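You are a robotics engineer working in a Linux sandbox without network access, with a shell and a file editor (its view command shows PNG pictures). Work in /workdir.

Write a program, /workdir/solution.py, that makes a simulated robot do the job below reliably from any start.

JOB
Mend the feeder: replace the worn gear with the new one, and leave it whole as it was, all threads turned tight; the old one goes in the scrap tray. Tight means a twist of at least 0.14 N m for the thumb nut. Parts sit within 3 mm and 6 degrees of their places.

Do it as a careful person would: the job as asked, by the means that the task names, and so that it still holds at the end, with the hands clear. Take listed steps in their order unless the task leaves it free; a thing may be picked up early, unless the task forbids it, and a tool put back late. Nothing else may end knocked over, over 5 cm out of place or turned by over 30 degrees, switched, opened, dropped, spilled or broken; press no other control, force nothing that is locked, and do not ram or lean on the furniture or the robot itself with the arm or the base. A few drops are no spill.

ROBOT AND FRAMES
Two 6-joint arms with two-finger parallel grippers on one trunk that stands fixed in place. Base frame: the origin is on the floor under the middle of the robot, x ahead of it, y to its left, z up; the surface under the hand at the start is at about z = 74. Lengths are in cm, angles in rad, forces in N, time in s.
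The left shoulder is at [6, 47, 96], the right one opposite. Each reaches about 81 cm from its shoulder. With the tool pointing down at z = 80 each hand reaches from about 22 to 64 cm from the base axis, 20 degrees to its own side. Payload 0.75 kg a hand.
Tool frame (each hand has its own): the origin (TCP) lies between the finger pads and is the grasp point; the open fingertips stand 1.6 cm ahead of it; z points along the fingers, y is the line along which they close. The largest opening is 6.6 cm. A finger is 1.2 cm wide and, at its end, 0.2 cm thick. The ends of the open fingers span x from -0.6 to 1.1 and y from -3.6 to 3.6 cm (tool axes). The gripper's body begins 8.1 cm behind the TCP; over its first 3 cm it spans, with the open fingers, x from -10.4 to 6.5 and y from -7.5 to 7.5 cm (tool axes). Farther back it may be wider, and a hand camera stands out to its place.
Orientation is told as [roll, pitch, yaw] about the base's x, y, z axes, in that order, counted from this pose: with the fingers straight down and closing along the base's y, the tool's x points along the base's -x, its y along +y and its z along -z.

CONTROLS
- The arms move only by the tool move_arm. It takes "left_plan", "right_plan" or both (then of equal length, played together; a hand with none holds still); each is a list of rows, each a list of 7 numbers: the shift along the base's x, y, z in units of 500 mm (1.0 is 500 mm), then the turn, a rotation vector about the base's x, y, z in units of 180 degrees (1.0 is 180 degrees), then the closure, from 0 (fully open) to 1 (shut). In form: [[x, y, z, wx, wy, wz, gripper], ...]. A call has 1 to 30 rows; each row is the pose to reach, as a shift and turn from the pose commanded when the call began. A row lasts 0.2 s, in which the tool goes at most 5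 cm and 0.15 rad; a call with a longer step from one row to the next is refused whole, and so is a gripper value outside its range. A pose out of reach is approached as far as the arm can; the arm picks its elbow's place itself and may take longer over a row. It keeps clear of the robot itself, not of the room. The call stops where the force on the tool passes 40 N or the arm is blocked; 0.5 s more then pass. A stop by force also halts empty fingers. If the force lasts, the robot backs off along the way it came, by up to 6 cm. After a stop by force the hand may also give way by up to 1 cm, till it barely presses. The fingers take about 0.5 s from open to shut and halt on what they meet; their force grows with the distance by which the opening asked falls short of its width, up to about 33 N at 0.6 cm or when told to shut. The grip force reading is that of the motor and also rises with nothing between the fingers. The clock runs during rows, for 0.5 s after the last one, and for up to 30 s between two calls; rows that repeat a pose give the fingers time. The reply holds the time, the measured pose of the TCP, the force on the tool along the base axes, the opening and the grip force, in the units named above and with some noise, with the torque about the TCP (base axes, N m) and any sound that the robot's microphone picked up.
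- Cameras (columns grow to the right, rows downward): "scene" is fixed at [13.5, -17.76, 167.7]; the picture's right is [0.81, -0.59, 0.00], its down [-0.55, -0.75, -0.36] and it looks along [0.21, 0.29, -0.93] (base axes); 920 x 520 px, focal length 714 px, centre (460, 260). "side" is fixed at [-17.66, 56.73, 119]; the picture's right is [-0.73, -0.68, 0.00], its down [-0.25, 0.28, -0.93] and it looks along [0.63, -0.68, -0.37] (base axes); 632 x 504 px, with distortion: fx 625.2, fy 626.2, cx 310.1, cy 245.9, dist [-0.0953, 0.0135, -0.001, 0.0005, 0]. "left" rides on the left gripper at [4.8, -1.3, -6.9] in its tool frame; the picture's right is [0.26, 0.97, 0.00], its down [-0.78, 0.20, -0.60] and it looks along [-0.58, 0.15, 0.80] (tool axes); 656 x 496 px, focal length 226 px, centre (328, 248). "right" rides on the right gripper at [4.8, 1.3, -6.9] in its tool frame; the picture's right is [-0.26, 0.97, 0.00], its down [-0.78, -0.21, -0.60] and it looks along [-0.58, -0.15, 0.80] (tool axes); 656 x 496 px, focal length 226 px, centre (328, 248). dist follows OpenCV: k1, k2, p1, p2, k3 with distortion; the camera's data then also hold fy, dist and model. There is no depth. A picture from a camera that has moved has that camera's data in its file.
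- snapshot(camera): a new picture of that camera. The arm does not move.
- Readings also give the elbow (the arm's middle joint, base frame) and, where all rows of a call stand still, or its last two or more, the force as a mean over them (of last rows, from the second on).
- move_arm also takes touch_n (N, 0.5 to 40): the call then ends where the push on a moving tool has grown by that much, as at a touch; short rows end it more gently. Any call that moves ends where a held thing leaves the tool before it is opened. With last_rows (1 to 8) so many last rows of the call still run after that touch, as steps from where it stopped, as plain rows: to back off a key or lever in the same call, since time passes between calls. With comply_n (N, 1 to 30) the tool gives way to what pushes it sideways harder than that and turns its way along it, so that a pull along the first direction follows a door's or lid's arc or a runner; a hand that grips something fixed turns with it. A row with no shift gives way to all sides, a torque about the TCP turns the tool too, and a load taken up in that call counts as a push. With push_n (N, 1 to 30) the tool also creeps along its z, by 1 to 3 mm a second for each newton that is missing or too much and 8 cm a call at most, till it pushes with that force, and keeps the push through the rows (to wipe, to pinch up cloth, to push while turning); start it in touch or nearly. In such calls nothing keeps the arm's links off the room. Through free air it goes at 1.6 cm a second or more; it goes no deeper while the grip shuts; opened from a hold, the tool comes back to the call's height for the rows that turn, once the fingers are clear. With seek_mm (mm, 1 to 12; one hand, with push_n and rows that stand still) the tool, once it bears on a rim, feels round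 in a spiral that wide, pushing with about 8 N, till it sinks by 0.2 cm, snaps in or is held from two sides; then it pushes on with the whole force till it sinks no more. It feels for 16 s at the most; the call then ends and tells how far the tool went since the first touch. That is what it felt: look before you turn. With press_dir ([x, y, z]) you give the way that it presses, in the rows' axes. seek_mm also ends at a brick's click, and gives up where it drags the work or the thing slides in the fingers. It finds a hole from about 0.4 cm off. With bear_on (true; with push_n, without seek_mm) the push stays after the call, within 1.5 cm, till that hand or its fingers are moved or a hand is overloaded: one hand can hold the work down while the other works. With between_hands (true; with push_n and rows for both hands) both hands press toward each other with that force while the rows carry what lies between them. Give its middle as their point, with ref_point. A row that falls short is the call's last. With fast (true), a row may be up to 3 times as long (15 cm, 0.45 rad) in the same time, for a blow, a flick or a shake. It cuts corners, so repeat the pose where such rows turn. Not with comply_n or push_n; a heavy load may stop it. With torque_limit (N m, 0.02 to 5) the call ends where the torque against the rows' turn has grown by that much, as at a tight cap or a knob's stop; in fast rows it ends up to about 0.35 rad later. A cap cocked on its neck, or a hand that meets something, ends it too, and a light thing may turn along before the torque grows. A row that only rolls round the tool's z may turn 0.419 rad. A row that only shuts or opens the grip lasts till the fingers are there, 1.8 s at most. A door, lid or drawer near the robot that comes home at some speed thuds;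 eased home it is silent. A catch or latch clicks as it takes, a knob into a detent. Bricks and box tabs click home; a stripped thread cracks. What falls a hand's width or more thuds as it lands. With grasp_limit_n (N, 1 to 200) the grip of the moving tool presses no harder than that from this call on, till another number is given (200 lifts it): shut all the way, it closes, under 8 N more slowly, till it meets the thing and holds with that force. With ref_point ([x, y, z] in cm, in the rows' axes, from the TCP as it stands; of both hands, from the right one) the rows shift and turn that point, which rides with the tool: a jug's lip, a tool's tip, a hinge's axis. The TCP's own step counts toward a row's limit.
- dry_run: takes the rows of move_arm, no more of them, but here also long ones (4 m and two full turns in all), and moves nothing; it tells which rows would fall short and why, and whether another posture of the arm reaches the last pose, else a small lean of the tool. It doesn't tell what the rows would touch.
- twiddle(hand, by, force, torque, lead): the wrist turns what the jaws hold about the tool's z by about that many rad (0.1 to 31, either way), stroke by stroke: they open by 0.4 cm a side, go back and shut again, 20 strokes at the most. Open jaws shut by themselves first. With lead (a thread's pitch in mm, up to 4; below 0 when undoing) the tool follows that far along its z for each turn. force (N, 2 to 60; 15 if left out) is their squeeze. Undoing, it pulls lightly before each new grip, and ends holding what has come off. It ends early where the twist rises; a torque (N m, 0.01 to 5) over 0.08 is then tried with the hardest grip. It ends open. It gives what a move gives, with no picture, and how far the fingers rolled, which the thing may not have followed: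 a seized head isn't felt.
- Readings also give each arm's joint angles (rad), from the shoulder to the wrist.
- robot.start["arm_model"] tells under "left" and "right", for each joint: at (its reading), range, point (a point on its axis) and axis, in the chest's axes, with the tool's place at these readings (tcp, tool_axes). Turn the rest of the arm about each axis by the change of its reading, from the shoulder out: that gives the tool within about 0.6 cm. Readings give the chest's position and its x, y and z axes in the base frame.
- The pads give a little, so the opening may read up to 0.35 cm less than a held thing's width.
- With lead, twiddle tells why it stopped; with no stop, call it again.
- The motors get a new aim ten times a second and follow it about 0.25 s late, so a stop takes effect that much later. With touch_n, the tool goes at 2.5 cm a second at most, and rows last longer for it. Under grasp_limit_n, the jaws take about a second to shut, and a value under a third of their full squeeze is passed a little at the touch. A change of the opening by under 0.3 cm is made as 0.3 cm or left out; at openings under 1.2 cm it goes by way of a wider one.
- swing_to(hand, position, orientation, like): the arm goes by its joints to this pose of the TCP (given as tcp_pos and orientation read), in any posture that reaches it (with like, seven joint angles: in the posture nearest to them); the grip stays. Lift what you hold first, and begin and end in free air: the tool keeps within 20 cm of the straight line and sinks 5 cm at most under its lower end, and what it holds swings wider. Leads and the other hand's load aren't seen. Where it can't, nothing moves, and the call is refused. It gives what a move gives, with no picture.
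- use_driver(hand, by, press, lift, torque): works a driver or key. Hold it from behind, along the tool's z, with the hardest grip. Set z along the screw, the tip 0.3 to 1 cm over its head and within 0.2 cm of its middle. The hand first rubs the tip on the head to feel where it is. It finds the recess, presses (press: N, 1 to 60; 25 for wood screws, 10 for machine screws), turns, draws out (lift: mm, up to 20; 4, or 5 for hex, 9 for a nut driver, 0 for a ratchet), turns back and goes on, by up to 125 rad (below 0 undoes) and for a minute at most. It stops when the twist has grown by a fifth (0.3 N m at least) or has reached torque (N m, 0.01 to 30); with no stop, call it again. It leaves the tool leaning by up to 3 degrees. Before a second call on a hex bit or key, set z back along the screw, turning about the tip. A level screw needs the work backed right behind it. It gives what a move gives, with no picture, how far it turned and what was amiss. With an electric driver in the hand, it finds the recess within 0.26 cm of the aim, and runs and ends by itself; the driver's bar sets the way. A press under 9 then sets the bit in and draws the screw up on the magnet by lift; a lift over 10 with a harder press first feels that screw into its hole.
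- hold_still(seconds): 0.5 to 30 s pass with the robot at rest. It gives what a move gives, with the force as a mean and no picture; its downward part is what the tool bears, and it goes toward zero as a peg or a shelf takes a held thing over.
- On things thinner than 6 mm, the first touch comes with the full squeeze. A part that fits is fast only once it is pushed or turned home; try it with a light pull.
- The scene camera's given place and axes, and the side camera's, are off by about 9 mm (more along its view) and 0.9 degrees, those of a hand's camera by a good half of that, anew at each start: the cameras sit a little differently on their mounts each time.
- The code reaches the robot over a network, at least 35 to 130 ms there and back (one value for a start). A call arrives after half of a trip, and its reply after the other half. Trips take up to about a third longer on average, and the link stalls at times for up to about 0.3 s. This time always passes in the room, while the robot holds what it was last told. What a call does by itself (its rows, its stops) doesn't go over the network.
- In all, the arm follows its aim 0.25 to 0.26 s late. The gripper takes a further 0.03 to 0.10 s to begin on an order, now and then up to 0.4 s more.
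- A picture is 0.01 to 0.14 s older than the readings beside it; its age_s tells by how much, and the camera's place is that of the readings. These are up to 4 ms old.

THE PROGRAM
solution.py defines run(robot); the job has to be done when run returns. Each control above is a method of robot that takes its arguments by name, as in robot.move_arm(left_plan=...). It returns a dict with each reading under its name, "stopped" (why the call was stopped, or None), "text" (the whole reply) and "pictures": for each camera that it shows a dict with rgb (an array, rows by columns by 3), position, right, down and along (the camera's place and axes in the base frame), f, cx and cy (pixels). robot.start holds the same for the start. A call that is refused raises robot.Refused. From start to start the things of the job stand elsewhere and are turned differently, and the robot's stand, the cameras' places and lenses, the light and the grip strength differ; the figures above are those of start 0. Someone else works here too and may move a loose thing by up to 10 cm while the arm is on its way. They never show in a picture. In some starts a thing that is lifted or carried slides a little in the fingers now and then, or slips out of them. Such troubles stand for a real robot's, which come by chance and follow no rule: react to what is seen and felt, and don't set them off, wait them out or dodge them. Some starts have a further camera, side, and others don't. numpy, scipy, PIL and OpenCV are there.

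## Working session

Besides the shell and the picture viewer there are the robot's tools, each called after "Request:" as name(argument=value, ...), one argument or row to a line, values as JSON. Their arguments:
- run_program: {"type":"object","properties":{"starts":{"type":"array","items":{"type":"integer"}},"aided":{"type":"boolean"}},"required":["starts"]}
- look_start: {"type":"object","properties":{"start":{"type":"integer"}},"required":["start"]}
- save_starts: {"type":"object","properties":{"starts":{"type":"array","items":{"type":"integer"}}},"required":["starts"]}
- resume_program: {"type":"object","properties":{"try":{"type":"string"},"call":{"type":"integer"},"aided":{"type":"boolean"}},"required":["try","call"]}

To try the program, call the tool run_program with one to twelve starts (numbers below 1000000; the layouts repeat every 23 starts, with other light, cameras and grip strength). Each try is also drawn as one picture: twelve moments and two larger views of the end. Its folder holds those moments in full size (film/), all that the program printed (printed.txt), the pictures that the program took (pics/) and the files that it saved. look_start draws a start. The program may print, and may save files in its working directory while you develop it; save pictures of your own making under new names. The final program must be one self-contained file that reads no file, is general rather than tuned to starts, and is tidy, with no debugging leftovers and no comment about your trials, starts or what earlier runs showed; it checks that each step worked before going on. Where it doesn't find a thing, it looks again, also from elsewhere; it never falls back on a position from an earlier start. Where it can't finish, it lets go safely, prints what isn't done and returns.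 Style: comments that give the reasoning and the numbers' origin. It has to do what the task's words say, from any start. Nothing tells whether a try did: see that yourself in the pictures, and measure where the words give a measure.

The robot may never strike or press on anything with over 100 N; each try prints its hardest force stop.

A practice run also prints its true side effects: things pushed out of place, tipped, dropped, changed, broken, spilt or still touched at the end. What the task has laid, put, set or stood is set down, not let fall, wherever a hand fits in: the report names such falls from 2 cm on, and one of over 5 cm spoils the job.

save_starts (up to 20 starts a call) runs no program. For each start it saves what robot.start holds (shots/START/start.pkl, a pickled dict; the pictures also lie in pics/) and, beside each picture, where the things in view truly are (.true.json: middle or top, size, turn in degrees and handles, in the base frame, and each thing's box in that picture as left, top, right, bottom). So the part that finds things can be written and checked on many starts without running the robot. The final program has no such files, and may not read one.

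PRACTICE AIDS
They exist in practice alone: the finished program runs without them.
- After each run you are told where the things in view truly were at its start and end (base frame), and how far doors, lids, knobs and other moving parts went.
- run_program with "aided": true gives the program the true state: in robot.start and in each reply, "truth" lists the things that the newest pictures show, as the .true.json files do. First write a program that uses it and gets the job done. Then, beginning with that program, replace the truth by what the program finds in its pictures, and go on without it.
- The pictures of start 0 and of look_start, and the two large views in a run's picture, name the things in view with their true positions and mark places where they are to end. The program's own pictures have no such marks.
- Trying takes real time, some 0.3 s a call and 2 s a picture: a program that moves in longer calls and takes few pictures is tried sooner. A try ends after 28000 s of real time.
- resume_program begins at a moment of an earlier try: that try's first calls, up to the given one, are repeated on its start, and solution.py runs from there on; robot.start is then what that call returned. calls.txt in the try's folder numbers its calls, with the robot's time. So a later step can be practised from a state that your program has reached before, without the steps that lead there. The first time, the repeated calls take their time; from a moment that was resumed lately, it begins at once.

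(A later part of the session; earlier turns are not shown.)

```bash
cd /workdir; ls; ls src dev runs; wc -l src/* dev/e8.py; cat dev/build.sh; cat src/00_dbg.py src/10_geometry.py src/20_models.py
```

```text
__pycache__
dev
pics
runs
shots
solution.py
src
start0
v
dev:
ba.py
build.sh
dims.py
e1.py
e2.py
e3.py
e4.py
e5.py
e6.py
e7.py
e8.py
kv.py
model0.py
mont.py
plot.py
t1.py
t10.py
t11.py
t2.py
t3.py
t4.py
t5.py
t6.py
t7.py
t8.py
t9.py
vis0.py
xlib.py

runs:
003_start0
004_start0
004_start13
004_start2
004_start7
005_start0
005_start2
006_start20
006_start7
007_start6
008_start6
009_start6
010_start6

src:
00_dbg.py
10_geometry.py
20_models.py
30_vision.py
40_hand.py
   22 src/00_dbg.py
  118 src/10_geometry.py
   56 src/20_models.py
  197 src/30_vision.py
  290 src/40_hand.py
  132 dev/e8.py
  815 total
#!/bin/bash
cd /workdir; cat src/00_dbg.py src/10_geometry.py src/20_models.py src/30_vision.py src/40_hand.py "$@" > solution.py; python3 -m py_compile solution.py
import pickle as _pk, numpy as _np
_np.set_printoptions(precision=2, suppress=True, linewidth=200)
def LOG(*a):
    print(' '.join(f'{x:.2f}' if isinstance(x, (float, _np.floating)) else str(x) for x in a))
_N = [0]
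def KEEP(tag, view, hand=None, **kw):
    _N[0] += 1
    d = dict(rgb=view.rgb.astype('u1'), f=view.f, centre=view.centre, cam=(view.pose.p, view.pose.R))
    if hand is not None:
        d.update(side=hand.side, tool=(hand.pose.p, hand.pose.R), width=hand.width, held=hand.held, q=hand.q, error=hand.error,
                 grip=None if hand.grip is None else (hand.grip.p, hand.grip.R), truth=hand.reply.get('truth'))
    for k, v in kw.items(): d[k] = (v.p, v.R) if hasattr(v, 'R') else v
    _pk.dump(d, open(f'k{_N[0]:03d}_{tag}.pkl', 'wb'))
def TRUE(rep, name):
    for t in rep.get('truth', []):
        if t['name'] == name and 'centre' in t: return t
_REC = []
def REC(hand, q0, command, options):
    _REC.append(dict(t=hand.reply['time_s'], side=hand.side, q0=q0, q=hand.q, command=_np.array(command), F=hand.force, T=hand.torque, J=hand.chain(hand.q)[1],
                     options=options, stopped=hand.reply['stopped'], w=hand.width, p=hand.pose.p))
def DUMP():
    _pk.dump(_REC, open('rec.pkl', 'wb'))
import cv2
import numpy as np
from scipy.spatial import ConvexHull
from scipy.spatial.transform import Rotation

DEG = np.pi / 180
UP = np.array([0.0, 0.0, 1.0])


# ---------------------------------------------------------------- geometry

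def turn(vector):
    return Rotation.from_rotvec(np.array(vector, float)).as_matrix()


def length(vector):
    return float(np.linalg.norm(vector))


def unit(vector):
    return np.asarray(vector, float) / max(length(vector), 1e-9)


def wrap(angle, period=2 * np.pi):
    return (angle + period / 2) % period - period / 2


def turn_onto(a, b):
    """The least rotation that takes direction a to direction b."""
    axis = np.cross(a, b)
    return turn(unit(axis) * np.arctan2(length(axis), np.dot(a, b)))


class Pose:
    """A rigid placement. A twist is (shift, rotation vector about the pose's own origin)."""

    def __init__(self, p=(0, 0, 0), R=np.eye(3)):
        self.p, self.R = np.array(p, float), np.array(R, float)

    def __matmul__(self, other):
        if isinstance(other, Pose):
            return Pose(self.R @ other.p + self.p, self.R @ other.R)
        return np.asarray(other, float) @ self.R.T + self.p

    def inv(self):
        return Pose(-self.R.T @ self.p, self.R.T)

    def plus(self, twist):
        return Pose(self.p + twist[:3], turn(twist[3:]) @ self.R)

    def minus(self, other):
        return np.r_[self.p - other.p, Rotation.from_matrix(self.R @ other.R.T).as_rotvec()]

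    def shifted(self, shift):
        return Pose(self.p + shift, self.R)

    @property
    def yaw(self):
        return np.arctan2(-self.R[0, 1], self.R[1, 1])

    @property
    def tilt(self):
        return np.arccos(np.clip(self.R[2, 2], -1, 1))


def upright(p, yaw=0.0):
    return Pose(p, turn(UP * yaw))


TOOL_DOWN = np.diag([-1.0, 1.0, -1.0])     # the pose from which orientations are counted


def pointing_down(p, yaw=0.0):
    return Pose(p, turn(UP * yaw) @ TOOL_DOWN)


class Solid:
    """A convex piece of one stuff. Only outlines of pieces that are `sharp` are fitted."""

    def __init__(self, stuff, points, sharp=True):
        self.stuff, self.points, self.sharp = stuff, np.array(points, float), sharp
        faces = ConvexHull(self.points).equations
        self.faces = faces[np.unique(faces.round(4), axis=0, return_index=True)[1]]

    def entry(self, origin, rays):
        """How far along each ray the piece is met; inf where it is missed."""
        slope = rays @ self.faces[:, :3].T
        slope[slope == 0] = 1e-12
        t = -(self.faces[:, :3] @ origin + self.faces[:, 3]) / slope
        near = np.where(slope < 0, t, -np.inf).max(1)
        far = np.where(slope > 0, t, np.inf).min(1)
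        return np.where((near < far) & (near > 0), near, np.inf)


class Ring:
    """A level circle that shows within an outline: the rim of a hole or of a top face."""

    def __init__(self, radius, z, y=0.0):
        self.centre, self.radius = np.array([0.0, y, z]), radius


def box(x, y, z, chamfer=0.0):
    """Corners of a box; x, y, z are ranges, or half sizes where they are single numbers."""
    spans = [(-s, s) if np.isscalar(s) else s for s in (x, y, z)]
    points = []
    for ends in np.ndindex(2, 2, 2):
        corner = np.array([span[end] for span, end in zip(spans, ends)], float)
        inward = chamfer * (1 - 2 * np.array(ends))
        points += [corner + inward * (1 - axis) for axis in np.eye(3)] if chamfer else [corner]
    return points


def lathe(profile, x=0.0, y=0.0, sides=24):
    """Corners of a round piece with a profile of (radius, z); the facets straddle the circle."""
    a = np.arange(sides) * 2 * np.pi / sides
    grow = 1 + (np.pi / sides) ** 2 / 3
    return np.concatenate([np.c_[x + grow * r * np.cos(a), y + grow * r * np.sin(a), np.full(sides, z)]
                           for r, z in profile])


# ---------------------------------------------------------------- the things

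BENCH = 74.0
SEAT_GEAR, SEAT_COVER, SEAT_NUT, SEAT_WHEEL = 5.0, 7.2, 8.0, 8.4
POST = 3.3
D = dict(px=2.285, py=4.185, pz0=4.4, pz1=4.99, pc=0.125, bx=3.2, bz=2.1, bc=0.27, tx=1.17, ty=5.41, tz=0.41,
         mx=2.0, qr=0.56, lx=-4.49, ly0=2.06, ly1=2.64, lz0=5.15, lz1=5.5,
         sr=0.25, sz=9.45, dr=0.24, dz=8.97, ir=0.24, iz=7.9,
         wr=1.46, wz=1.6, wc=0.18, wf=1.55, wfz=0.9, nr=1.065, nr2=1.04, nz0=0.42, nz=1.38, nb=0.6, nh=0.29,
         gr=1.015, gz=0.88, hr=0.795, hz=1.98, gh=0.3, ch=0.295, cx=1.7, cy=4.2, cz=0.8)


def models(D):
    return dict(
        frame=[Solid('blue', box(D['bx'], D['bx'], (0, D['bz']), D['bc'])),
               Solid('blue', box(D['tx'], D['ty'], (0, D['tz']))),
               Solid('motor', box(D['mx'], D['mx'], (D['bz'], 4.4), 0.2), sharp=False),
               Solid('red', box(D['px'], D['py'], (D['pz0'], D['pz1']), D['pc'])),
               Solid('red', lathe([(D['qr'], 5), (D['qr'], 7.19)], y=POST, sides=16)),
               Solid('red', lathe([(D['qr'], 5), (D['qr'], 7.19)], y=-POST, sides=16)),
               Solid('dark', box((D['lx'], 1.5), (D['ly0'], D['ly1']), (D['lz0'], D['lz1']))),
               Solid('idler', lathe([(0.65, 5.2), (0.65, 6.3)], y=1.9, sides=12), sharp=False),
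               Solid('tube', box((1.2, 3.6), (0.7, 1.5), (5.0, 5.9)), sharp=False),
               Solid('steel', lathe([(D['sr'], 5), (D['sr'], D['sz'] - .3), (0.1, D['sz'])], sides=12), sharp=False),
               Solid('steel', lathe([(D['dr'], 7.2), (D['dr'], D['dz'] - .2), (0.1, D['dz'])], y=-POST, sides=12), sharp=False),
               Solid('steel', lathe([(D['ir'], 7.2), (D['ir'], D['iz'] - .2), (0.1, D['iz'])], y=POST, sides=12), sharp=False)],
        cover=[Solid('yellow', box(D['cx'], D['cy'], (0, D['cz']))),
               Ring(D['ch'], D['cz']), Ring(D['ch'], D['cz'], POST), Ring(D['ch'], D['cz'], -POST)],
        wheel=[Solid('white', lathe([(D['wf'], 0), (D['wf'], D['wfz'])])),
               Solid('white', lathe([(D['wr'], D['wfz']), (D['wr'], D['wz'] - D['wc']), (D['wr'] - D['wc'], D['wz'])]))],
        nut=[Solid('metal', lathe([(D['nb'], 0), (D['nb'], D['nz0'])]), sharp=False),
             Solid('metal', lathe([(D['nr'], D['nz0']), (D['nr'], D['nz'])])), Ring(D['nh'], D['nz']), Ring(D['nr2'], D['nz'])],
        new=[Solid('brass', lathe([(D['gr'], 0), (D['gr'], D['gz'])])),
             Solid('brass', lathe([(D['hr'], D['gz']), (D['hr'], D['hz'])])), Ring(D['gh'], D['hz'])],
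        worn=[Solid('dark', lathe([(D['gr'], 0), (D['gr'], D['gz'])])),
              Solid('dark', lathe([(D['hr'], D['gz']), (D['hr'], D['hz'])]))])


MODEL = models(D)
SEATS = dict(worn=(0, 0, SEAT_GEAR), new=(0, 0, SEAT_GEAR), cover=(0, 0, SEAT_COVER),
             nut=(0, -POST, SEAT_NUT), wheel=(0, 0, SEAT_WHEEL))
TIP = 1.6       # the fingertips stand this far ahead of the TCP


def fingers(opening):
    """Both fingers in the tool frame: the wedge at each tip, and the bulge behind it."""
    h, pieces = opening / 2, []
    for side in (1, -1):
        tip = [(x, h + y, TIP) for x in (-0.164, 0.825) for y in (0.002, 0.169)]
        back = [(-1.068, h + 0.245, -1), (1.52, h + 0.169, -1), (1.349, h + 1.303, -1), (-1.068, h + 1.303, -1)]
        rest = back + [(x, h + y, -5) for x in (-2.5, 2.4) for y in (0.3, 3.6)] + [(1.8, h + 3.0, -2.6)]
        pieces += [Solid('finger', np.array(tip + back) * [1, side, 1]),
                   Solid('finger', np.array(rest) * [1, side, 1], sharp=False)]
    return pieces
```

```bash
cd /workdir; cat src/30_vision.py
```

```text
# ---------------------------------------------------------------- pictures

def ramp(value, zero, one):
    return np.clip((value - zero) / (one - zero), 0, 1)


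class View:
    """A picture, and where its camera is believed to be (axes: right, down, along)."""

    def __init__(self, picture):
        self.rgb = np.asarray(picture['rgb'], np.float32)
        self.f, self.centre = picture['f'], np.array([picture['cx'], picture['cy']]) - 0.5
        axes = np.array([picture['right'], picture['down'], picture['along']], float).T
        self.pose = Pose(picture['position'], Rotation.from_matrix(axes).as_matrix())
        self.size = np.array(self.rgb.shape[1::-1])
        self.maps = {}

    def project(self, points):
        q = self.pose.inv() @ points
        return self.centre + self.f * q[..., :2] / np.maximum(q[..., 2:], 0.5)

    def rays(self, pixels):
        xy = (np.asarray(pixels) - self.centre) / self.f
        return np.concatenate([xy, np.ones_like(xy[..., :1])], -1) @ self.pose.R.T

    def on_level(self, pixels, z):
        rays = self.rays(pixels)
        return self.pose.p + rays * (z - self.pose.p[2]) / np.minimum(rays[..., 2:], -1e-3)

    def inside(self, pixels, margin=5):
        return ((pixels > margin) & (pixels < self.size - 1 - margin)).all(-1)

    def likeness(self, stuff):
        """How much each pixel looks like this stuff, from 0 to 1; None for stuff without a colour."""
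        if not self.maps:
            r, g, b = np.moveaxis(cv2.GaussianBlur(self.rgb, (0, 0), 0.8), -1, 0)
            total = r + g + b + 20
            self.maps = dict(
                yellow=ramp((g - b) / total, 0.03, 0.10) * ramp(g / (r + 1), 0.55, 0.68),
                red=ramp((r - g) / total, 0.08, 0.20) * ramp(g / (r + 1), 0.66, 0.52),
                blue=ramp((b - r) / total, 0.17, 0.28),
                brass=ramp((r - b) / total, 0.05, 0.14) * ramp(g / (r + 1), 0.45, 0.58),
                dark=ramp(np.maximum(np.maximum(r, g), b), 85, 50))
            self.maps['finger'] = self.maps['dark']
        return self.maps.get(stuff)


class Outline:
    """The points of a body's outline that a view shows, with their normals in the picture.

    The outline of a convex piece is the hull of its projected corners. A point counts where
    the piece is the nearest thing just inside the line and other stuff lies just outside it.
    `others` are (model, pose) of whatever may hide the body or stand behind it.
    """

    def __init__(self, view, model, pose, others=(), step=3.0):
        solids = [piece for piece in model if isinstance(piece, Solid)]
        scene = [(piece, pose) for piece in solids]
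        scene += [(piece, at) for other, at in others for piece in other if isinstance(piece, Solid)]
        stuffs = np.array([piece.stuff for piece, _ in scene] + ['air'])
        found = [self.of_solid(view, piece, pose, step, k) for k, piece in enumerate(solids) if piece.sharp]
        found += [self.of_ring(view, piece, pose, step) for piece in model if isinstance(piece, Ring)]
        owner, points, normals, self.source = (np.concatenate(column) for column in zip(*found))
        pixels = view.project(pose @ points)
        rays = view.rays(np.concatenate([pixels + s * normals for s in (-1.6, -0.3, 0.3, 1.6)]))
        depth = np.array([piece.entry(at.inv() @ view.pose.p, rays @ at.R) for piece, at in scene])
        nearest = depth.min(0).reshape(4, -1)
        first = np.where(np.isfinite(nearest), depth.argmin(0).reshape(4, -1), -1)
        edge = ((first[0] == owner) & (first[1] == owner) & (stuffs[first[2]] == stuffs[first[3]])
                & (stuffs[first[2]] != stuffs[owner]) & (stuffs[first[2]] != 'finger'))
        own_depth = (view.pose.inv() @ (pose @ points))[:, 2]
        ring = (owner < 0) & (first[1] < len(solids)) & (nearest.min(0) > own_depth - 0.25)
        keep = np.where(owner < 0, ring, edge) & view.inside(pixels)
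        self.points, self.pixels, self.normals = points[keep], pixels[keep], normals[keep]
        self.stuff, self.source = np.where(owner < 0, 'ring', stuffs[owner])[keep], self.source[keep]

    @staticmethod
    def of_solid(view, solid, pose, step, index):
        corners = view.project(pose @ solid.points)
        a = cv2.convexHull(corners.astype(np.float32), returnPoints=False)[:, 0]
        b = np.roll(a, -1)
        sides = corners[b] - corners[a]
        lengths = np.linalg.norm(sides, axis=1) + 1e-9
        ends = np.r_[0, np.cumsum(lengths)]
        along = np.arange(step / 2, ends[-1], max(step, ends[-1] / 400))
        k = np.searchsorted(ends, along, side='right') - 1
        share = ((along - ends[k]) / lengths[k])[:, None]
        normals = sides[k][:, ::-1] * [1, -1] / lengths[k, None]
        normals *= np.sign(((corners[a[k]] - corners.mean(0)) * normals).sum(1))[:, None]
        points = solid.points[a[k]] * (1 - share) + solid.points[b[k]] * share
        return np.full(len(k), index), points, normals, np.c_[np.full(len(k), index), a[k], b[k], share]

    @staticmethod
    def of_ring(view, ring, pose, step):
        scale = view.f / length(pose @ ring.centre - view.pose.p)
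        angles = np.linspace(0, 2 * np.pi, max(10, int(2 * np.pi * ring.radius * scale / step)), endpoint=False)
        outward = np.c_[np.cos(angles), np.sin(angles), 0 * angles]
        points = ring.centre + ring.radius * outward
        pixels = view.project(pose @ points)
        tangents = np.roll(pixels, -1, 0) - np.roll(pixels, 1, 0)
        normals = tangents[:, ::-1] * [1, -1] / (np.linalg.norm(tangents, axis=1, keepdims=True) + 1e-9)
        normals *= np.sign(((pixels - pixels.mean(0)) * normals).sum(1))[:, None]
        return np.full(len(angles), -1), points, normals, np.c_[np.full(len(angles), -1), np.full(len(angles), ring.tag if hasattr(ring, 'tag') else 0), angles, angles]

    def edges(self, view, reach):
        """The colour step nearest to each point along its normal: offset (px), and whether there is one."""
        s = np.arange(-reach - 1.5, reach + 1.51, 0.5)
        profile = 0
        for aside in (-1, 0, 1):
            at = self.pixels + aside * self.normals[:, ::-1] * [1, -1]
            at = (at[:, None] + s[:, None] * self.normals[:, None]).astype(np.float32)
            profile = profile + cv2.remap(view.rgb, at[..., 0], at[..., 1], cv2.INTER_CUBIC,
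                                          borderMode=cv2.BORDER_REPLICATE) / 3
        step, s = np.linalg.norm(profile[:, 3:] - profile[:, :-3], axis=2), s[:-3] + 0.75
        peak = (step[:, 1:-1] >= step[:, :-2]) & (step[:, 1:-1] > step[:, 2:]) & (step[:, 1:-1] > 12)
        merit = peak * np.minimum(step[:, 1:-1], 60) * np.exp(-0.5 * (s[1:-1] / reach) ** 2)
        i, j = np.arange(len(step)), merit.argmax(1) + 1
        before, here, after = step[i, j - 1], step[i, j], step[i, j + 1]
        return s[j] + 0.25 * (before - after) / np.minimum(before - 2 * here + after, -1e-3), peak.any(1)

    def match(self, view, reach):
        """How well the outline fits at each shift of up to `reach` px: colour steps across it,
        and the stuff's own colour inside but not outside."""
        pad = reach + 4
        if view.maps.get('pad') != pad:
            smooth = cv2.GaussianBlur(view.rgb, (0, 0), 1.0)
            view.likeness('dark')
            view.maps['pad'] = pad
            view.maps['slopes'] = [np.pad(np.gradient(smooth, axis=k), ((pad, pad), (pad, pad), (0, 0))) for k in (1, 0)]
        dx, dy = view.maps['slopes']
        colours = {stuff: np.pad(view.likeness(stuff), pad) for stuff in set(self.stuff)
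                   if view.likeness(stuff) is not None}

        def around(image, pixel):
            u, v = np.round(pixel).astype(int) + pad
            return image[v - reach:v + reach + 1, u - reach:u + reach + 1]

        score = np.zeros((2 * reach + 1,) * 2)
        for pixel, normal, stuff in zip(self.pixels, self.normals, self.stuff):
            across = around(dx, pixel) * normal[0] + around(dy, pixel) * normal[1]
            step = np.minimum(np.sqrt((across ** 2).sum(-1)) / 14, 1)
            if stuff in colours:
                step = 0.4 * step + 0.6 * (around(colours[stuff], pixel - 2.2 * normal)
                                           - around(colours[stuff], pixel + 2.2 * normal))
            score += step
        return score / max(len(self.pixels), 12)


def search(view, model, poses, others, reach):
    """The best of these poses when each may slide across the view by `reach` px, and its score."""
    best = (-1.0, poses[0])
    for pose in poses:
        score = Outline(view, model, pose, others, step=5.0).match(view, reach)
        v, u = np.unravel_index(score.argmax(), score.shape)
        if score[v, u] > best[0]:
            middle = pose @ np.mean([s.points.mean(0) for s in model if isinstance(s, Solid)], axis=0)
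            ray = view.rays(view.project(middle) + [u - reach, v - reach])
            swing = Pose(R=turn_onto(middle - view.pose.p, ray))
            best = (score[v, u], Pose(view.pose.p) @ swing @ Pose(-view.pose.p) @ pose)
    return best[1], best[0]


class Fit:
    """A body's pose, drawn onto the edges in a view by robust least squares.

    `expected` and `spread` (a twist's standard deviations, or their covariance) hold what the
    picture leaves open. `share` is the part of the outline that found an edge within a pixel,
    `weight` what the picture tells about the twist (an inverse covariance).
    """

    def __init__(self, view, model, start, expected, spread, others=(), reaches=(4, 3, 2, 1.5)):
        spread = np.asarray(spread, float)
        prior = np.linalg.inv(spread if spread.ndim == 2 else np.diag(spread ** 2))
        self.pose, self.share, self.count, self.weight = start, 0.0, 0, np.zeros((6, 6))
        for reach in reaches:
            outline = Outline(view, model, self.pose, others)
            if len(outline.points) < 8:
                self.share = 0.0
                return
            offsets, there = outline.edges(view, reach)
            edges = outline.pixels + offsets[:, None] * outline.normals

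            def misses(pose):
                return ((view.project(pose @ outline.points) - edges) * outline.normals).sum(1)

            for _ in range(4):
                miss = misses(self.pose)
                slope = np.array([misses(self.pose.plus(e)) - miss for e in 1e-4 * np.eye(6)]).T / 1e-4
                # Neighbouring points err alike, so each counts as good to one pixel only.
                weights = there / (1 + (miss / (0.4 * reach)) ** 2)
                self.weight = slope.T @ (weights[:, None] * slope)
                pull = slope.T @ (weights * miss) + prior @ self.pose.minus(expected)
                self.pose = self.pose.plus(-np.linalg.solve(self.weight + prior, pull))
            good = there & (np.abs(misses(self.pose)) < 1.0)
            self.share, self.count = good.mean(), int(good.sum())
```

```bash
cd /workdir; cat src/40_hand.py; cat dev/e8.py
```

```text
# ---------------------------------------------------------------- a hand

class Trouble(Exception):
    """A step that can't be done."""


# Command minus reading, per joint (rad): its mean under the arm's own weight, and the friction's
# dead band to either side of that. Measured by stepping the arm to and fro in free air.
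SAG = np.array([0.0, -0.023, -0.010, 0.0, 0.0, 0.0])
PLAY = np.array([0.004, 0.016, 0.008, 0.002, 0.003, 0.007])
WRIST = 20.0        # from the TCP back to the wrist's centre
STRAIGHT = 0.17     # least bend of the elbow; a straighter arm can't correct its reach
OPENING = 6.7       # opening per unit of closure, with the pads just touching at closure 0.99


class Hand:
    """An arm with its gripper and camera, steered by where the tool truly is.

    The readings are off by joint zero errors, and the camera by its mount. Those are estimated
    (a Kalman filter) from every picture that shows the feeder or the fingers. The state is:
    6 joint offsets, the mount's twist in the tool frame, and a shift of the arm's base.
    """

    def __init__(self, robot, side):
        self.robot, self.side, self.sign = robot, side, 1 if side == 'left' else -1
        model, chest = robot.start['arm_model'][side], np.array(robot.start['chest position'])
        self.joints = [j for j, axis in enumerate(model['axis']) if any(axis)]
        self.zero = np.array(model['at'])[self.joints]
        self.limits = np.array(model['range'])[self.joints] + [0.06, -0.06]
        self.limits[2, 0] = STRAIGHT
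        self.axes = [unit(model['axis'][j]) for j in self.joints]
        self.pivots = [chest + model['point'][j] for j in self.joints]
        self.home = Pose(chest + model['tcp'], Rotation.from_matrix(np.array(model['tool_axes']).T).as_matrix())
        self.shoulder = self.pivots[1]
        axes = np.array([[0.2562, 0.9666, 0], [-0.7755, 0.2055, -0.597], [-0.577, 0.153, 0.8023]])
        axes[[0, 1, 2], [0, 1, 1]] *= self.sign
        self.given_mount = Pose([4.8, -1.3 * self.sign, -6.9], Rotation.from_matrix(axes.T).as_matrix())
        self.error = np.zeros(15)
        self.doubt = np.diag(np.r_[np.array([2.5, 1, 1, 3, 3, 3]) * DEG, [0.45] * 3, [0.4 * DEG] * 3, 1.5, 1.5, 0.4] ** 2)
        self.closure, self.held, self.grip = 0.0, None, None
        self.q = np.array(robot.start[side + '_joint angles'])[self.joints]
        self.take(robot.start)
        self.command = self.q + SAG / 2
        # A picture's data give the read pose too, but for a fixed offset.
        seen = View(robot.start['pictures'][side]).pose @ self.given_mount.inv()
        self.picture_offset = self.chain(self.q)[0].minus(seen)

    # ---- kinematics

    def chain(self, q):
        """The tool's pose at these joint angles, and its twist per joint."""
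        pose, axes, pivots = Pose(), [], []
        for axis, pivot, angle in zip(self.axes, self.pivots, q - self.zero):
            axes.append(pose.R @ axis)
            pivots.append(pose @ pivot)
            R = turn(axis * angle)
            pose = pose @ Pose(pivot - R @ pivot, R)
        pose = pose @ self.home
        return pose, np.r_[np.cross(axes, pose.p - np.array(pivots)).T, np.transpose(axes)]

    def solve(self, pose, q, limits=None):
        """Joint angles for a pose. At a joint's limit the place goes first and the tool leans."""
        scale = np.array([1, 1, 1, 1.5, 1.5, 1.5])
        low, high = (-np.inf, np.inf) if limits is None else limits.T
        for _ in range(40):
            at, jacobian = self.chain(q)
            miss, jacobian = scale * pose.minus(at), scale[:, None] * jacobian
            free = np.ones(6, bool)
            for _ in range(2):
                J = jacobian * free
                step = np.linalg.solve(J.T @ J + 1e-3 * np.eye(6), J.T @ miss)
                free &= ~(((q <= low) & (step < 0)) | ((q >= high) & (step > 0)))
            last, q = q, np.clip(q + step * min(1, 0.3 / (np.abs(step).max() + 1e-9)), low, high)
            if np.abs(q - last).max() < 2e-5:
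                break
        return q

    def true_pose(self, q, error=None):
        error = self.error if error is None else error
        return self.chain(q + error[:6])[0].shifted(error[12:])

    def angles_for(self, pose, q=None):
        """The readings at which the tool truly has this pose."""
        q = (self.q if q is None else q) + self.error[:6]
        return self.solve(pose.shifted(-self.error[12:]), q, self.limits + self.error[:6, None]) - self.error[:6]

    def camera(self, error=None):
        error = self.error if error is None else error
        return self.true_pose(self.q, error) @ self.given_mount.plus(error[6:12])

    @property
    def pose(self):
        return self.true_pose(self.q)

    @property
    def mount(self):
        return self.given_mount.plus(self.error[6:12])

    # ---- readings and their errors

    def take(self, reply):
        """Note a reply. The joint readings are coarse; the TCP's reading gives finer angles."""
        def read(name):
            return reply[f'{self.side}_{name}']
        R = Rotation.from_euler('xyz', read('orientation')).as_matrix() @ TOOL_DOWN
        self.moved_to(self.refined(Pose(read('tcp_pos'), R), np.array(read('joint angles'))[self.joints]))
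        self.width, self.squeeze = read('width'), read('grip_force')
        self.force = np.array(reply.get(self.side + '_mean force', read('wrist_force')))
        self.torque, self.reply = np.array(read('wrist_torque')), reply
        return reply

    def refined(self, pose, q):
        at, jacobian = self.chain(q)
        J = jacobian / np.r_[[0.01] * 3, [0.001] * 3][:, None]
        miss = pose.minus(at) / np.r_[[0.01] * 3, [0.001] * 3]
        return q + np.linalg.solve(J.T @ J + np.eye(6) / 0.004 ** 2, J.T @ miss)

    def moved_to(self, q):
        """The links bend differently in another posture, so old pictures count for less there."""
        way = length(self.chain(q)[0].p - self.chain(self.q)[0].p) + 3 * abs(q[5] - self.q[5])
        drift = np.r_[np.array([0.01, 0.015, 0.015, 0.03, 0.03, 0.02]) * DEG, np.zeros(6), [0.004] * 3]
        self.doubt = self.doubt + np.diag(drift ** 2) * way
        self.q = q

    def sensitivity(self, measure):
        now = measure(self.error)
        return np.array([measure(self.error + e).minus(now) for e in 1e-4 * np.eye(15)]).T / 1e-4

    def learn(self, measure, fit, floor):
        """Correct the errors so that measure(errors), a pose, comes to what a fit has found."""
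        H = self.sensitivity(measure)
        noise = np.linalg.inv(fit.weight + 1e-6 * np.eye(6)) + np.diag(np.square(floor))
        gain = self.doubt @ H.T @ np.linalg.inv(H @ self.doubt @ H.T + noise)
        self.error = self.error + gain @ fit.pose.minus(measure(self.error))
        self.doubt = (np.eye(15) - gain @ H) @ self.doubt
        self.doubt = (self.doubt + self.doubt.T) / 2

    def look(self):
        view = View(self.robot.snapshot(camera=self.side)['pictures'][self.side])
        self.moved_to(self.refined((view.pose @ self.given_mount.inv()).plus(self.picture_offset), self.q))
        view.pose = self.camera()
        return view

    def in_the_way(self):
        """What rides with the hand and hides things from its camera."""
        riders = [(fingers(self.width), self.pose)]
        return riders + ([(MODEL[self.held], self.pose @ self.grip)] if self.held else [])

    def see_fingers(self, view):
        """Find the camera's mount from where the fingers show."""
        model, tool, camera = fingers(self.width), self.pose, view.pose
        starts = [tool.shifted(camera.R[:, 2] * d) for d in (-0.8, -0.4, 0, 0.4, 0.8)]
        start, score = search(view, model, starts, (), 36)
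        start = Pose(start @ [0, 0, TIP] - tool.R[:, 2] * TIP, tool.R)
        fit = Fit(view, model, start, tool, [0.5] * 3 + [0.4 * DEG] * 3, reaches=(6, 4, 3, 2, 1.5))
        LOG('fingers', self.side, score, fit.share, fit.count, fit.pose.minus(tool))  #dbg
        if fit.share < 0.7:
            return False
        self.learn(lambda e: camera @ self.given_mount.plus(e[6:12]).inv(), fit, [0.02] * 3 + [0.2 * DEG] * 3)
        view.pose = self.camera()
        return True

    def see_fixed(self, view, model, place, others=()):
        """Correct the errors from a body whose place is known."""
        camera, others = view.pose, list(others) + self.in_the_way()

        def shown(error):
            return camera @ self.camera(error).inv() @ place

        H = self.sensitivity(shown)
        spread = 4 * H @ self.doubt @ H.T + np.diag(np.square([0.1] * 3 + [0.5 * DEG] * 3))
        scale = view.f / length(place.p - camera.p)
        reach = int(np.clip(scale * np.sqrt(np.trace(spread[:3, :3])), 6, 60))
        starts = [place]
        if reach > 15:
            middle = Pose(place.p + 5 * UP)
            starts = [middle @ Pose(unit(middle.p - camera.p) * d, turn(UP * a * DEG)) @ middle.inv() @ place
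                      for a in (-7, -3.5, 0, 3.5, 7) for d in (-1, 0, 1)]
        start, score = search(view, model, starts, others, reach)
        fit = Fit(view, model, start, place, spread, others, (6, 5, 4, 3, 2, 1.5) if reach > 15 else (3, 2, 1.5))
        LOG('fixed', self.side, reach, score, fit.share, fit.count, (fit.pose @ [0, 0, 8] - place @ [0, 0, 8]), fit.pose.minus(place)[3:] / DEG)  #dbg
        if fit.share < 0.6 or fit.count < 50:
            return False
        self.learn(shown, fit, [0.01] * 3 + [0.1 * DEG] * 3)
        view.pose = self.camera()
        return True

    # ---- motion

    def send(self, commands, **options):
        """Play joint commands as rows, with more rows put between them where a step is too long."""
        waypoints = [self.chain(self.command)[0]]
        for command in commands:
            last = waypoints[-1]
            twist = self.chain(command)[0].minus(last)
            n = max(1, int(np.ceil(max(length(twist[:3]) / 4.5, length(twist[3:]) / 0.14))))
            waypoints += [last.plus(twist * (i + 1) / n) for i in range(n)]
        for i in range(0, len(waypoints) - 1, 30):
            origin, part = waypoints[i], waypoints[i + 1:i + 31]
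            rows = [np.r_[pose.minus(origin) / np.repeat([50, np.pi], 3), self.closure].tolist() for pose in part]
            q0 = self.q  #dbg
            self.take(self.robot.move_arm(**{self.side + '_plan': rows}, **options))
            REC(self, q0, commands[-1], options)  #dbg
            if self.reply['stopped']:
                LOG('STOPPED', self.reply['stopped'])  #dbg
                self.command = self.q.copy()
                return False
        self.command = np.array(commands[-1])
        return True

    def swing(self, pose):
        """Go to a pose by the joints. After that the command is known exactly."""
        q = self.solve(pose, self.q, self.limits)
        like = np.zeros(len(self.reply[self.side + '_joint angles']))
        like[self.joints] = q
        pose = self.chain(q)[0]
        orientation = Rotation.from_matrix(pose.R @ TOOL_DOWN).as_euler('xyz')
        self.take(self.robot.swing_to(hand=self.side, position=pose.p.tolist(), orientation=orientation.tolist(),
                                      like=like.tolist()))
        self.command = self.q.copy() if self.reply['stopped'] else q

    def travel(self, *poses, pace=3.0):
        """Go through free air along straight lines, to within a few millimetres."""
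        q, last, steps = self.q, self.pose, []
        for pose in poses:
            twist = pose.minus(last)
            roll = wrap(pose.yaw) - wrap(last.yaw)
            if abs(roll) > np.pi / 2:       # never round the back, where the wrist's stop is
                twist[3:] = Rotation.from_matrix(pose.R @ (turn(UP * roll) @ last.R).T).as_rotvec()
            else:
                roll = 0.0
            n = max(2, int(np.ceil(max(length(twist[:3]) / pace, (length(twist[3:]) + abs(roll)) / 0.13))))
            for share in np.arange(1, n + 1) / n:
                before, q = q, self.angles_for(last.plus(np.r_[0, 0, 0, UP * roll * share]).plus(twist * share), q)
                steps.append(q + SAG + 0.6 * np.clip((q - before) / 0.003, -1, 1) * PLAY)
            last = pose
        if not self.send(steps + steps[-1:]):
            raise Trouble(f'the {self.side} arm was stopped on its way: {self.reply["stopped"]}')

    def step(self, pose, point=(0, 0, TIP)):
        """One short move that takes a point of the tool toward where it is in `pose`.

        Sideways errors are taken out by 0.6 per step, as the joints slip in jerks. Where the base
        or the shoulder has to turn round, its command first skips most of the dead band.
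        """
        now, goal = self.pose, self.true_pose(self.angles_for(pose))
        shift, spin = pose @ point - now @ point, goal.minus(now)[3:]
        spin *= 0.5 * (length(spin) > 0.6 * DEG)
        R = turn(spin) @ now.R
        way = self.angles_for(Pose(now @ point + shift * [0.6, 0.6, 1] - R @ point, R)) - self.q
        wish = [np.sign(way[0]) * (abs(way[0]) > 0.0007), -np.sign(shift[2]) * (abs(shift[2]) > 0.1), 0, 0, 0, 0]
        lacking = SAG + 0.6 * PLAY * wish - (self.command - self.q)
        slack = np.where(lacking * wish > 0, lacking, 0)
        rows = max(1, int(length(shift) / 0.3))
        return self.send([self.command + slack + way * (i + 1) / rows for i in range(rows)])

    def aside(self, pose, point=(0, 0, TIP)):
        return length((pose @ point - self.pose @ point)[:2])

    def relax(self):
        """Put every joint's command in the middle of its dead band: the tool then pushes nowhere."""
        self.send([self.q + SAG])

    @property
    def bearing(self):
        """The upward force on the tool as the shoulder alone tells it; the elbow's friction drops out."""
        arm = self.chain(self.q)[0] @ [0, 0, -WRIST] - self.shoulder
        return self.force[2] - arm[2] * (self.force[:2] @ arm[:2]) / (arm[:2] @ arm[:2])

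    def set_opening(self, width, **options):
        self.closure = float(np.clip(0.99 - width / OPENING, 0, 1))
        self.send([self.command] * 2, **options)

    def roll(self, angle, pace=0.4, **options):
        """Turn the last joint alone; more than 0 is anticlockwise from above. False if it was stopped."""
        while abs(angle) > 1e-4:
            part = np.clip(angle, -min(3.0, 30 * pace), min(3.0, 30 * pace))
            n, axis = int(np.ceil(abs(part) / pace - 1e-6)), self.chain(self.command)[1][3:, 5]
            rows = [[0, 0, 0, *(axis * part * (i + 1) / n / np.pi), self.closure] for i in range(n)]
            q0 = self.q  #dbg
            self.take(self.robot.move_arm(**{self.side + '_plan': rows}, **options))
            self.command = self.q.copy() if self.reply['stopped'] else self.command + [0, 0, 0, 0, 0, part]
            REC(self, q0, self.command, options)  #dbg
            if self.reply['stopped']:
                LOG('STOPPED', self.reply['stopped'])  #dbg
                return False
            angle -= part
        return True

NAMES=dict(wheel='feed wheel',nut='thumb nut',cover='feeder cover',worn='worn gear',new='new gear')
GRASP=dict(wheel=(0.25,4.4),nut=(0.45,3.2),cover=(0.2,4.8),worn=(1.15,2.6),new=(1.15,3.0))
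ENTRY=dict(wheel=9.45,nut=8.97,cover=9.45,new=9.45,worn=9.45)
def run(robot):
    try: run1(robot)
    finally: DUMP()
def run1(robot):
    c=np.array(TRUE(robot.start,'feed wheel')['centre']); F=upright([c[0],c[1],BENCH])
    G=np.array(TRUE(robot.start,'new gear')['centre'])
    side='left' if c[1]>2 else 'right'
    H=Hand(robot,side); O=Hand(robot,'right' if side=='left' else 'left')
    O.swing(pointing_down([28,O.sign*45,100])); H.take(O.reply); H.swing(pointing_down([30,H.sign*20,100]))
    on=['worn','cover','nut','wheel']; loose=dict(new=Pose(G-UP)); Y=-np.pi/2
    def model():
        M=list(MODEL['frame'])
        for n in on:
            M+=[Solid(s.stuff,s.points+SEATS[n],s.sharp and n=='cover') for s in MODEL[n] if isinstance(s,Solid)]
        return M
    def see(tag,part=None):
        v=H.look(); H.see_fixed(v,model(),F); kw={}
        if H.held:
            P=H.pose@H.grip; R=H.pose.R; B=np.kron(np.eye(2),R); S=B@np.diag(np.square([.3,.04,.12,1*DEG,3*DEG,1*DEG]))@B.T
            f=Fit(v,MODEL[H.held],P,P,S,[(fingers(H.width),H.pose),(model(),F)])
            g=H.pose.inv()@f.pose; LOG('held',H.held,f.share,f.count,g.p,g.minus(H.grip)[3:]/DEG); H.grip=g
        if part:
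            P=loose[part]; oth=[(fingers(H.width),H.pose),(model(),F)]
            st_,sc=search(v,MODEL[part],[P],oth,25)
            f=Fit(v,MODEL[part],st_,P,[1,1,.1,.01,.01,.05],oth); LOG('part',part,sc,f.share,f.count,f.pose.p-F.p); loose[part]=upright(f.pose.p,f.pose.yaw); kw=dict(name=part,part=f.pose)
        KEEP(tag,v,H,on=list(on),F=F,**kw)
        return v
    def st(tag):
        P=H.pose@H.grip if H.held else H.pose@Pose([0,0,TIP],TOOL_DOWN)
        LOG(tag,'t',H.reply['time_s'],'p',P.p-F.p,'lean',P.R[:2,2]/DEG,'B',H.bearing,'F',H.force,'Tz',H.torque[2],'w',H.width,'lead',((H.command-H.q)*1000).round(),[l for l in H.reply['text'].split('\n') if not l.startswith(('left','right','chest','time'))])
    def tr(n):
        t=TRUE(robot.snapshot(camera=side),NAMES[n]); LOG('   true',n,t and (np.array(t['centre'])-F.p,t['yaw'],t['tilt']))
    def point(): return H.grip.p if H.held else np.array([0,0,TIP])
    def slide(T,step=0.3,limit=6.5,log=True):
        pt=point(); zt=(T@pt)[2]
        for i in range(40):
            dz=zt-(H.pose@pt)[2]
            if abs(dz)<0.1 or (i and dz*sg<0): return True
            sg=np.sign(dz)
            H.step(T.shifted(UP*(np.clip(dz,-step,step)-dz)),pt)
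            if log: st('   s')
            if sg<0 and H.bearing>limit: return False
    def settle(T,within=0.06):
        pt=point()
        for i in range(8):
            if H.aside(T,pt)<within: break
            H.step(T.shifted(UP*((H.pose@pt)[2]-(T@pt)[2])),pt); st('   c')
    def high(T,z=14.5): return Pose([*T.p[:2],BENCH+z],T.R)
    def over(T,dz): H.travel(high(H.pose),high(T),T.shifted(UP*dz))
    def pick(n):
        P=F@Pose(SEATS[n]) if n in on else loose[n]
        def T(): return pointing_down((P if n in on else loose[n]).p+UP*(GRASP[n][0]+TIP),Y+(loose[n].yaw if n=='cover' and n not in on else 0))
        H.set_opening(GRASP[n][1]); over(T(),3.5); see(n+'_a',None if n in on else n)
        slide(T().shifted(1.5*UP),0.5); see(n+'_b',None if n in on else n); slide(T()); 
        H.set_opening(-1); st('shut'); P=P if n in on else loose[n]
        return P
    def took(n,P):
        H.held=n; H.grip=H.pose.inv()@P; H.grip.p[1]=0
        if n in on: on.remove(n)
    def lift(dz):
        T=H.pose; slide(T.shifted(UP*dz),0.45)
    def release(n):
        H.relax(); H.set_opening(GRASP[n][1]); P=H.pose@H.grip; H.held=None; st('open'); H.travel(H.pose.shifted(UP*3.5)); return P
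    def park(n,xy):
        P=H.pose@H.grip; T=upright(F@[*xy,0],P.yaw+Y-H.pose.yaw)@H.grip.inv()
        over(T,1.5); slide(T.shifted(-UP)); P=release(n); loose[n]=upright([*P.p[:2],BENCH],P.yaw); see(n+'_left',n); tr(n)
    def seat_pose(n,off=(0,0),z=None):
        P=H.pose@H.grip; p=np.array(SEATS[n],float); p[:2]+=off
        if z: p[2]=z
        return upright(F@p,0 if n=='cover' else P.yaw+Y-H.pose.yaw)@H.grip.inv()
    def insert(n,tests=()):
        e=ENTRY[n]; over(seat_pose(n,z=e),2.0); see(n+'_i'); slide(seat_pose(n,z=e+0.9)); see(n+'_j'); tr(n)
        for off in tests:
            slide(seat_pose(n,off,e+0.3),log=False); settle(seat_pose(n,off,e+0.3)); LOG('TEST',n,off); st('  at')
            T=seat_pose(n,off,e-0.45); c0=H.command
            for i in range(6):
                H.send([H.command+H.angles_for(H.pose.shifted(-0.25*UP))-H.q]); st('   t')
                if H.bearing>8 or (H.pose@H.grip).p[2]<BENCH+e-0.4: break
            tr(n); H.relax(); slide(seat_pose(n,z=e+1.3),log=False); see(n+'_k')
        slide(seat_pose(n,z=e+0.3)); settle(seat_pose(n,z=e+0.3)); slide(seat_pose(n).shifted(-0.6*UP),0.25); tr(n)
    H.travel(pointing_down(F@[-6,0,18])); v=H.look(); H.see_fingers(v); H.see_fixed(v,model(),F)
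    H.set_opening(3.0); v=H.look(); H.see_fingers(v); H.set_opening(5)
    H.travel(pointing_down(F@[-4,0,13])); see('c1')
    spots=SPOTS
    P=pick('wheel'); took('wheel',P); z0=H.pose.p[2]
    for i in range(30):
        H.send([H.command+H.angles_for(H.pose.shifted(0.3*UP))-H.q]); st('  pull')
        if H.pose.p[2]-z0>0.25: break
    lift(1.2); see('wheel_e'); park('wheel',spots[0])
    P=pick('nut'); T=pointing_down(P.p+UP*(GRASP['nut'][0]+TIP),Y); q5=H.q[5]; rolled=0
    for k in range(12):
        a=2.9-H.q[5]; H.roll(a); rolled+=a; st('rolled'); z0=H.pose.p[2]; off=False
        for i in range(8):
            H.send([H.command+H.angles_for(H.pose.shifted(0.5*UP))-H.q]); st('  test')
            if H.pose.p[2]-z0>0.3: off=True; break
            if H.bearing<-10: break
        if off: break
        H.relax(); H.set_opening(3.2); H.roll(-2.9-H.q[5]); st('back')
        T2=pointing_down(T.p+UP*0.08*rolled/6.28,H.pose.yaw); slide(T2,log=False); settle(T2,0.08); H.set_opening(-1); st('shut')
    LOG('rolled',rolled)
    took('nut',Pose(H.pose@[0,0,TIP+GRASP['nut'][0]])); lift(1.0); H.roll(q5-H.q[5]); see('nut_e'); tr('nut'); park('nut',spots[1])
    P=pick('cover'); took('cover',P); lift(2.8); see('cover_e'); park('cover',spots[2])
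    P=pick('worn'); took('worn',P); lift(4.9); see('worn_e'); park('worn',spots[3])
    P=pick('new'); took('new',P); lift(1.5); see('new_e'); insert('new',[(.1,0),(0,.15),(-.2,0),(0,-.25)]); release('new'); on.append('new'); see('new_on'); tr('new')
    P=pick('cover'); took('cover',P); lift(1.5); see('cover_e'); insert('cover',[(.1,0),(0,.15),(-.2,0),(0,-.25)]); release('cover'); on.append('cover'); see('cover_on'); tr('cover')
    P=pick('nut'); took('nut',P); lift(1.5); see('nut_e'); insert('nut',[(.1,0),(0,.15),(-.2,0),(0,-.25)])
    H.roll(2.9-H.q[5]); st('backroll'); tr('nut'); rolled=0
    for k in range(12):
        q5=H.q[5]; ok=H.roll(-2.9-H.q[5],pace=0.1,torque_limit=0.1); rolled+=H.q[5]-q5; st('rolled'); LOG(rolled); tr('nut')
        if not ok: break
        z0=H.pose.p[2]
        if k==0:
            for i in range(8):
                H.send([H.command+H.angles_for(H.pose.shifted(0.5*UP))-H.q]); st('  test')
                if H.pose.p[2]-z0>0.3 or H.bearing<-10: break
        H.relax(); H.set_opening(3.2); H.roll(2.9-H.q[5]); H.held=None
        T2=pointing_down(T.p+UP*max(0,0.45+0.08*rolled/6.28),H.pose.yaw); slide(T2,log=False); settle(T2,0.08); H.set_opening(-1); st('shut')
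    H.held=None; H.relax(); H.set_opening(3.2); H.roll(2.0-H.q[5]); T2=pointing_down(T.p,H.pose.yaw); slide(T2,log=False); settle(T2,0.08); H.set_opening(-1); q5=H.q[5]
    for i in range(60):
        H.roll(-0.02); st(f'  tw {H.q[5]-q5:.3f}')
        if 'heard' in H.reply['text']: break
    tr('nut'); H.relax(); H.set_opening(3.2); H.travel(H.pose.shifted(3.5*UP)); on.append('nut')
    P=pick('wheel'); took('wheel',P); lift(1.5); see('wheel_e'); insert('wheel',[(.1,0),(0,.15),(-.2,0),(0,-.25)])
    for i in range(16):
        H.send([H.command+H.angles_for(H.pose.shifted(-0.2*UP))-H.q]); st('  press')
        if H.bearing>30: break
    tr('wheel'); release('wheel'); on.append('wheel'); see('end')
SPOTS=[(-10,-3),(-9,3),(0,12),(-15,-1)]
```

```bash
cd /workdir; dev/build.sh dev/e8.py; echo built
```

```text
built
```

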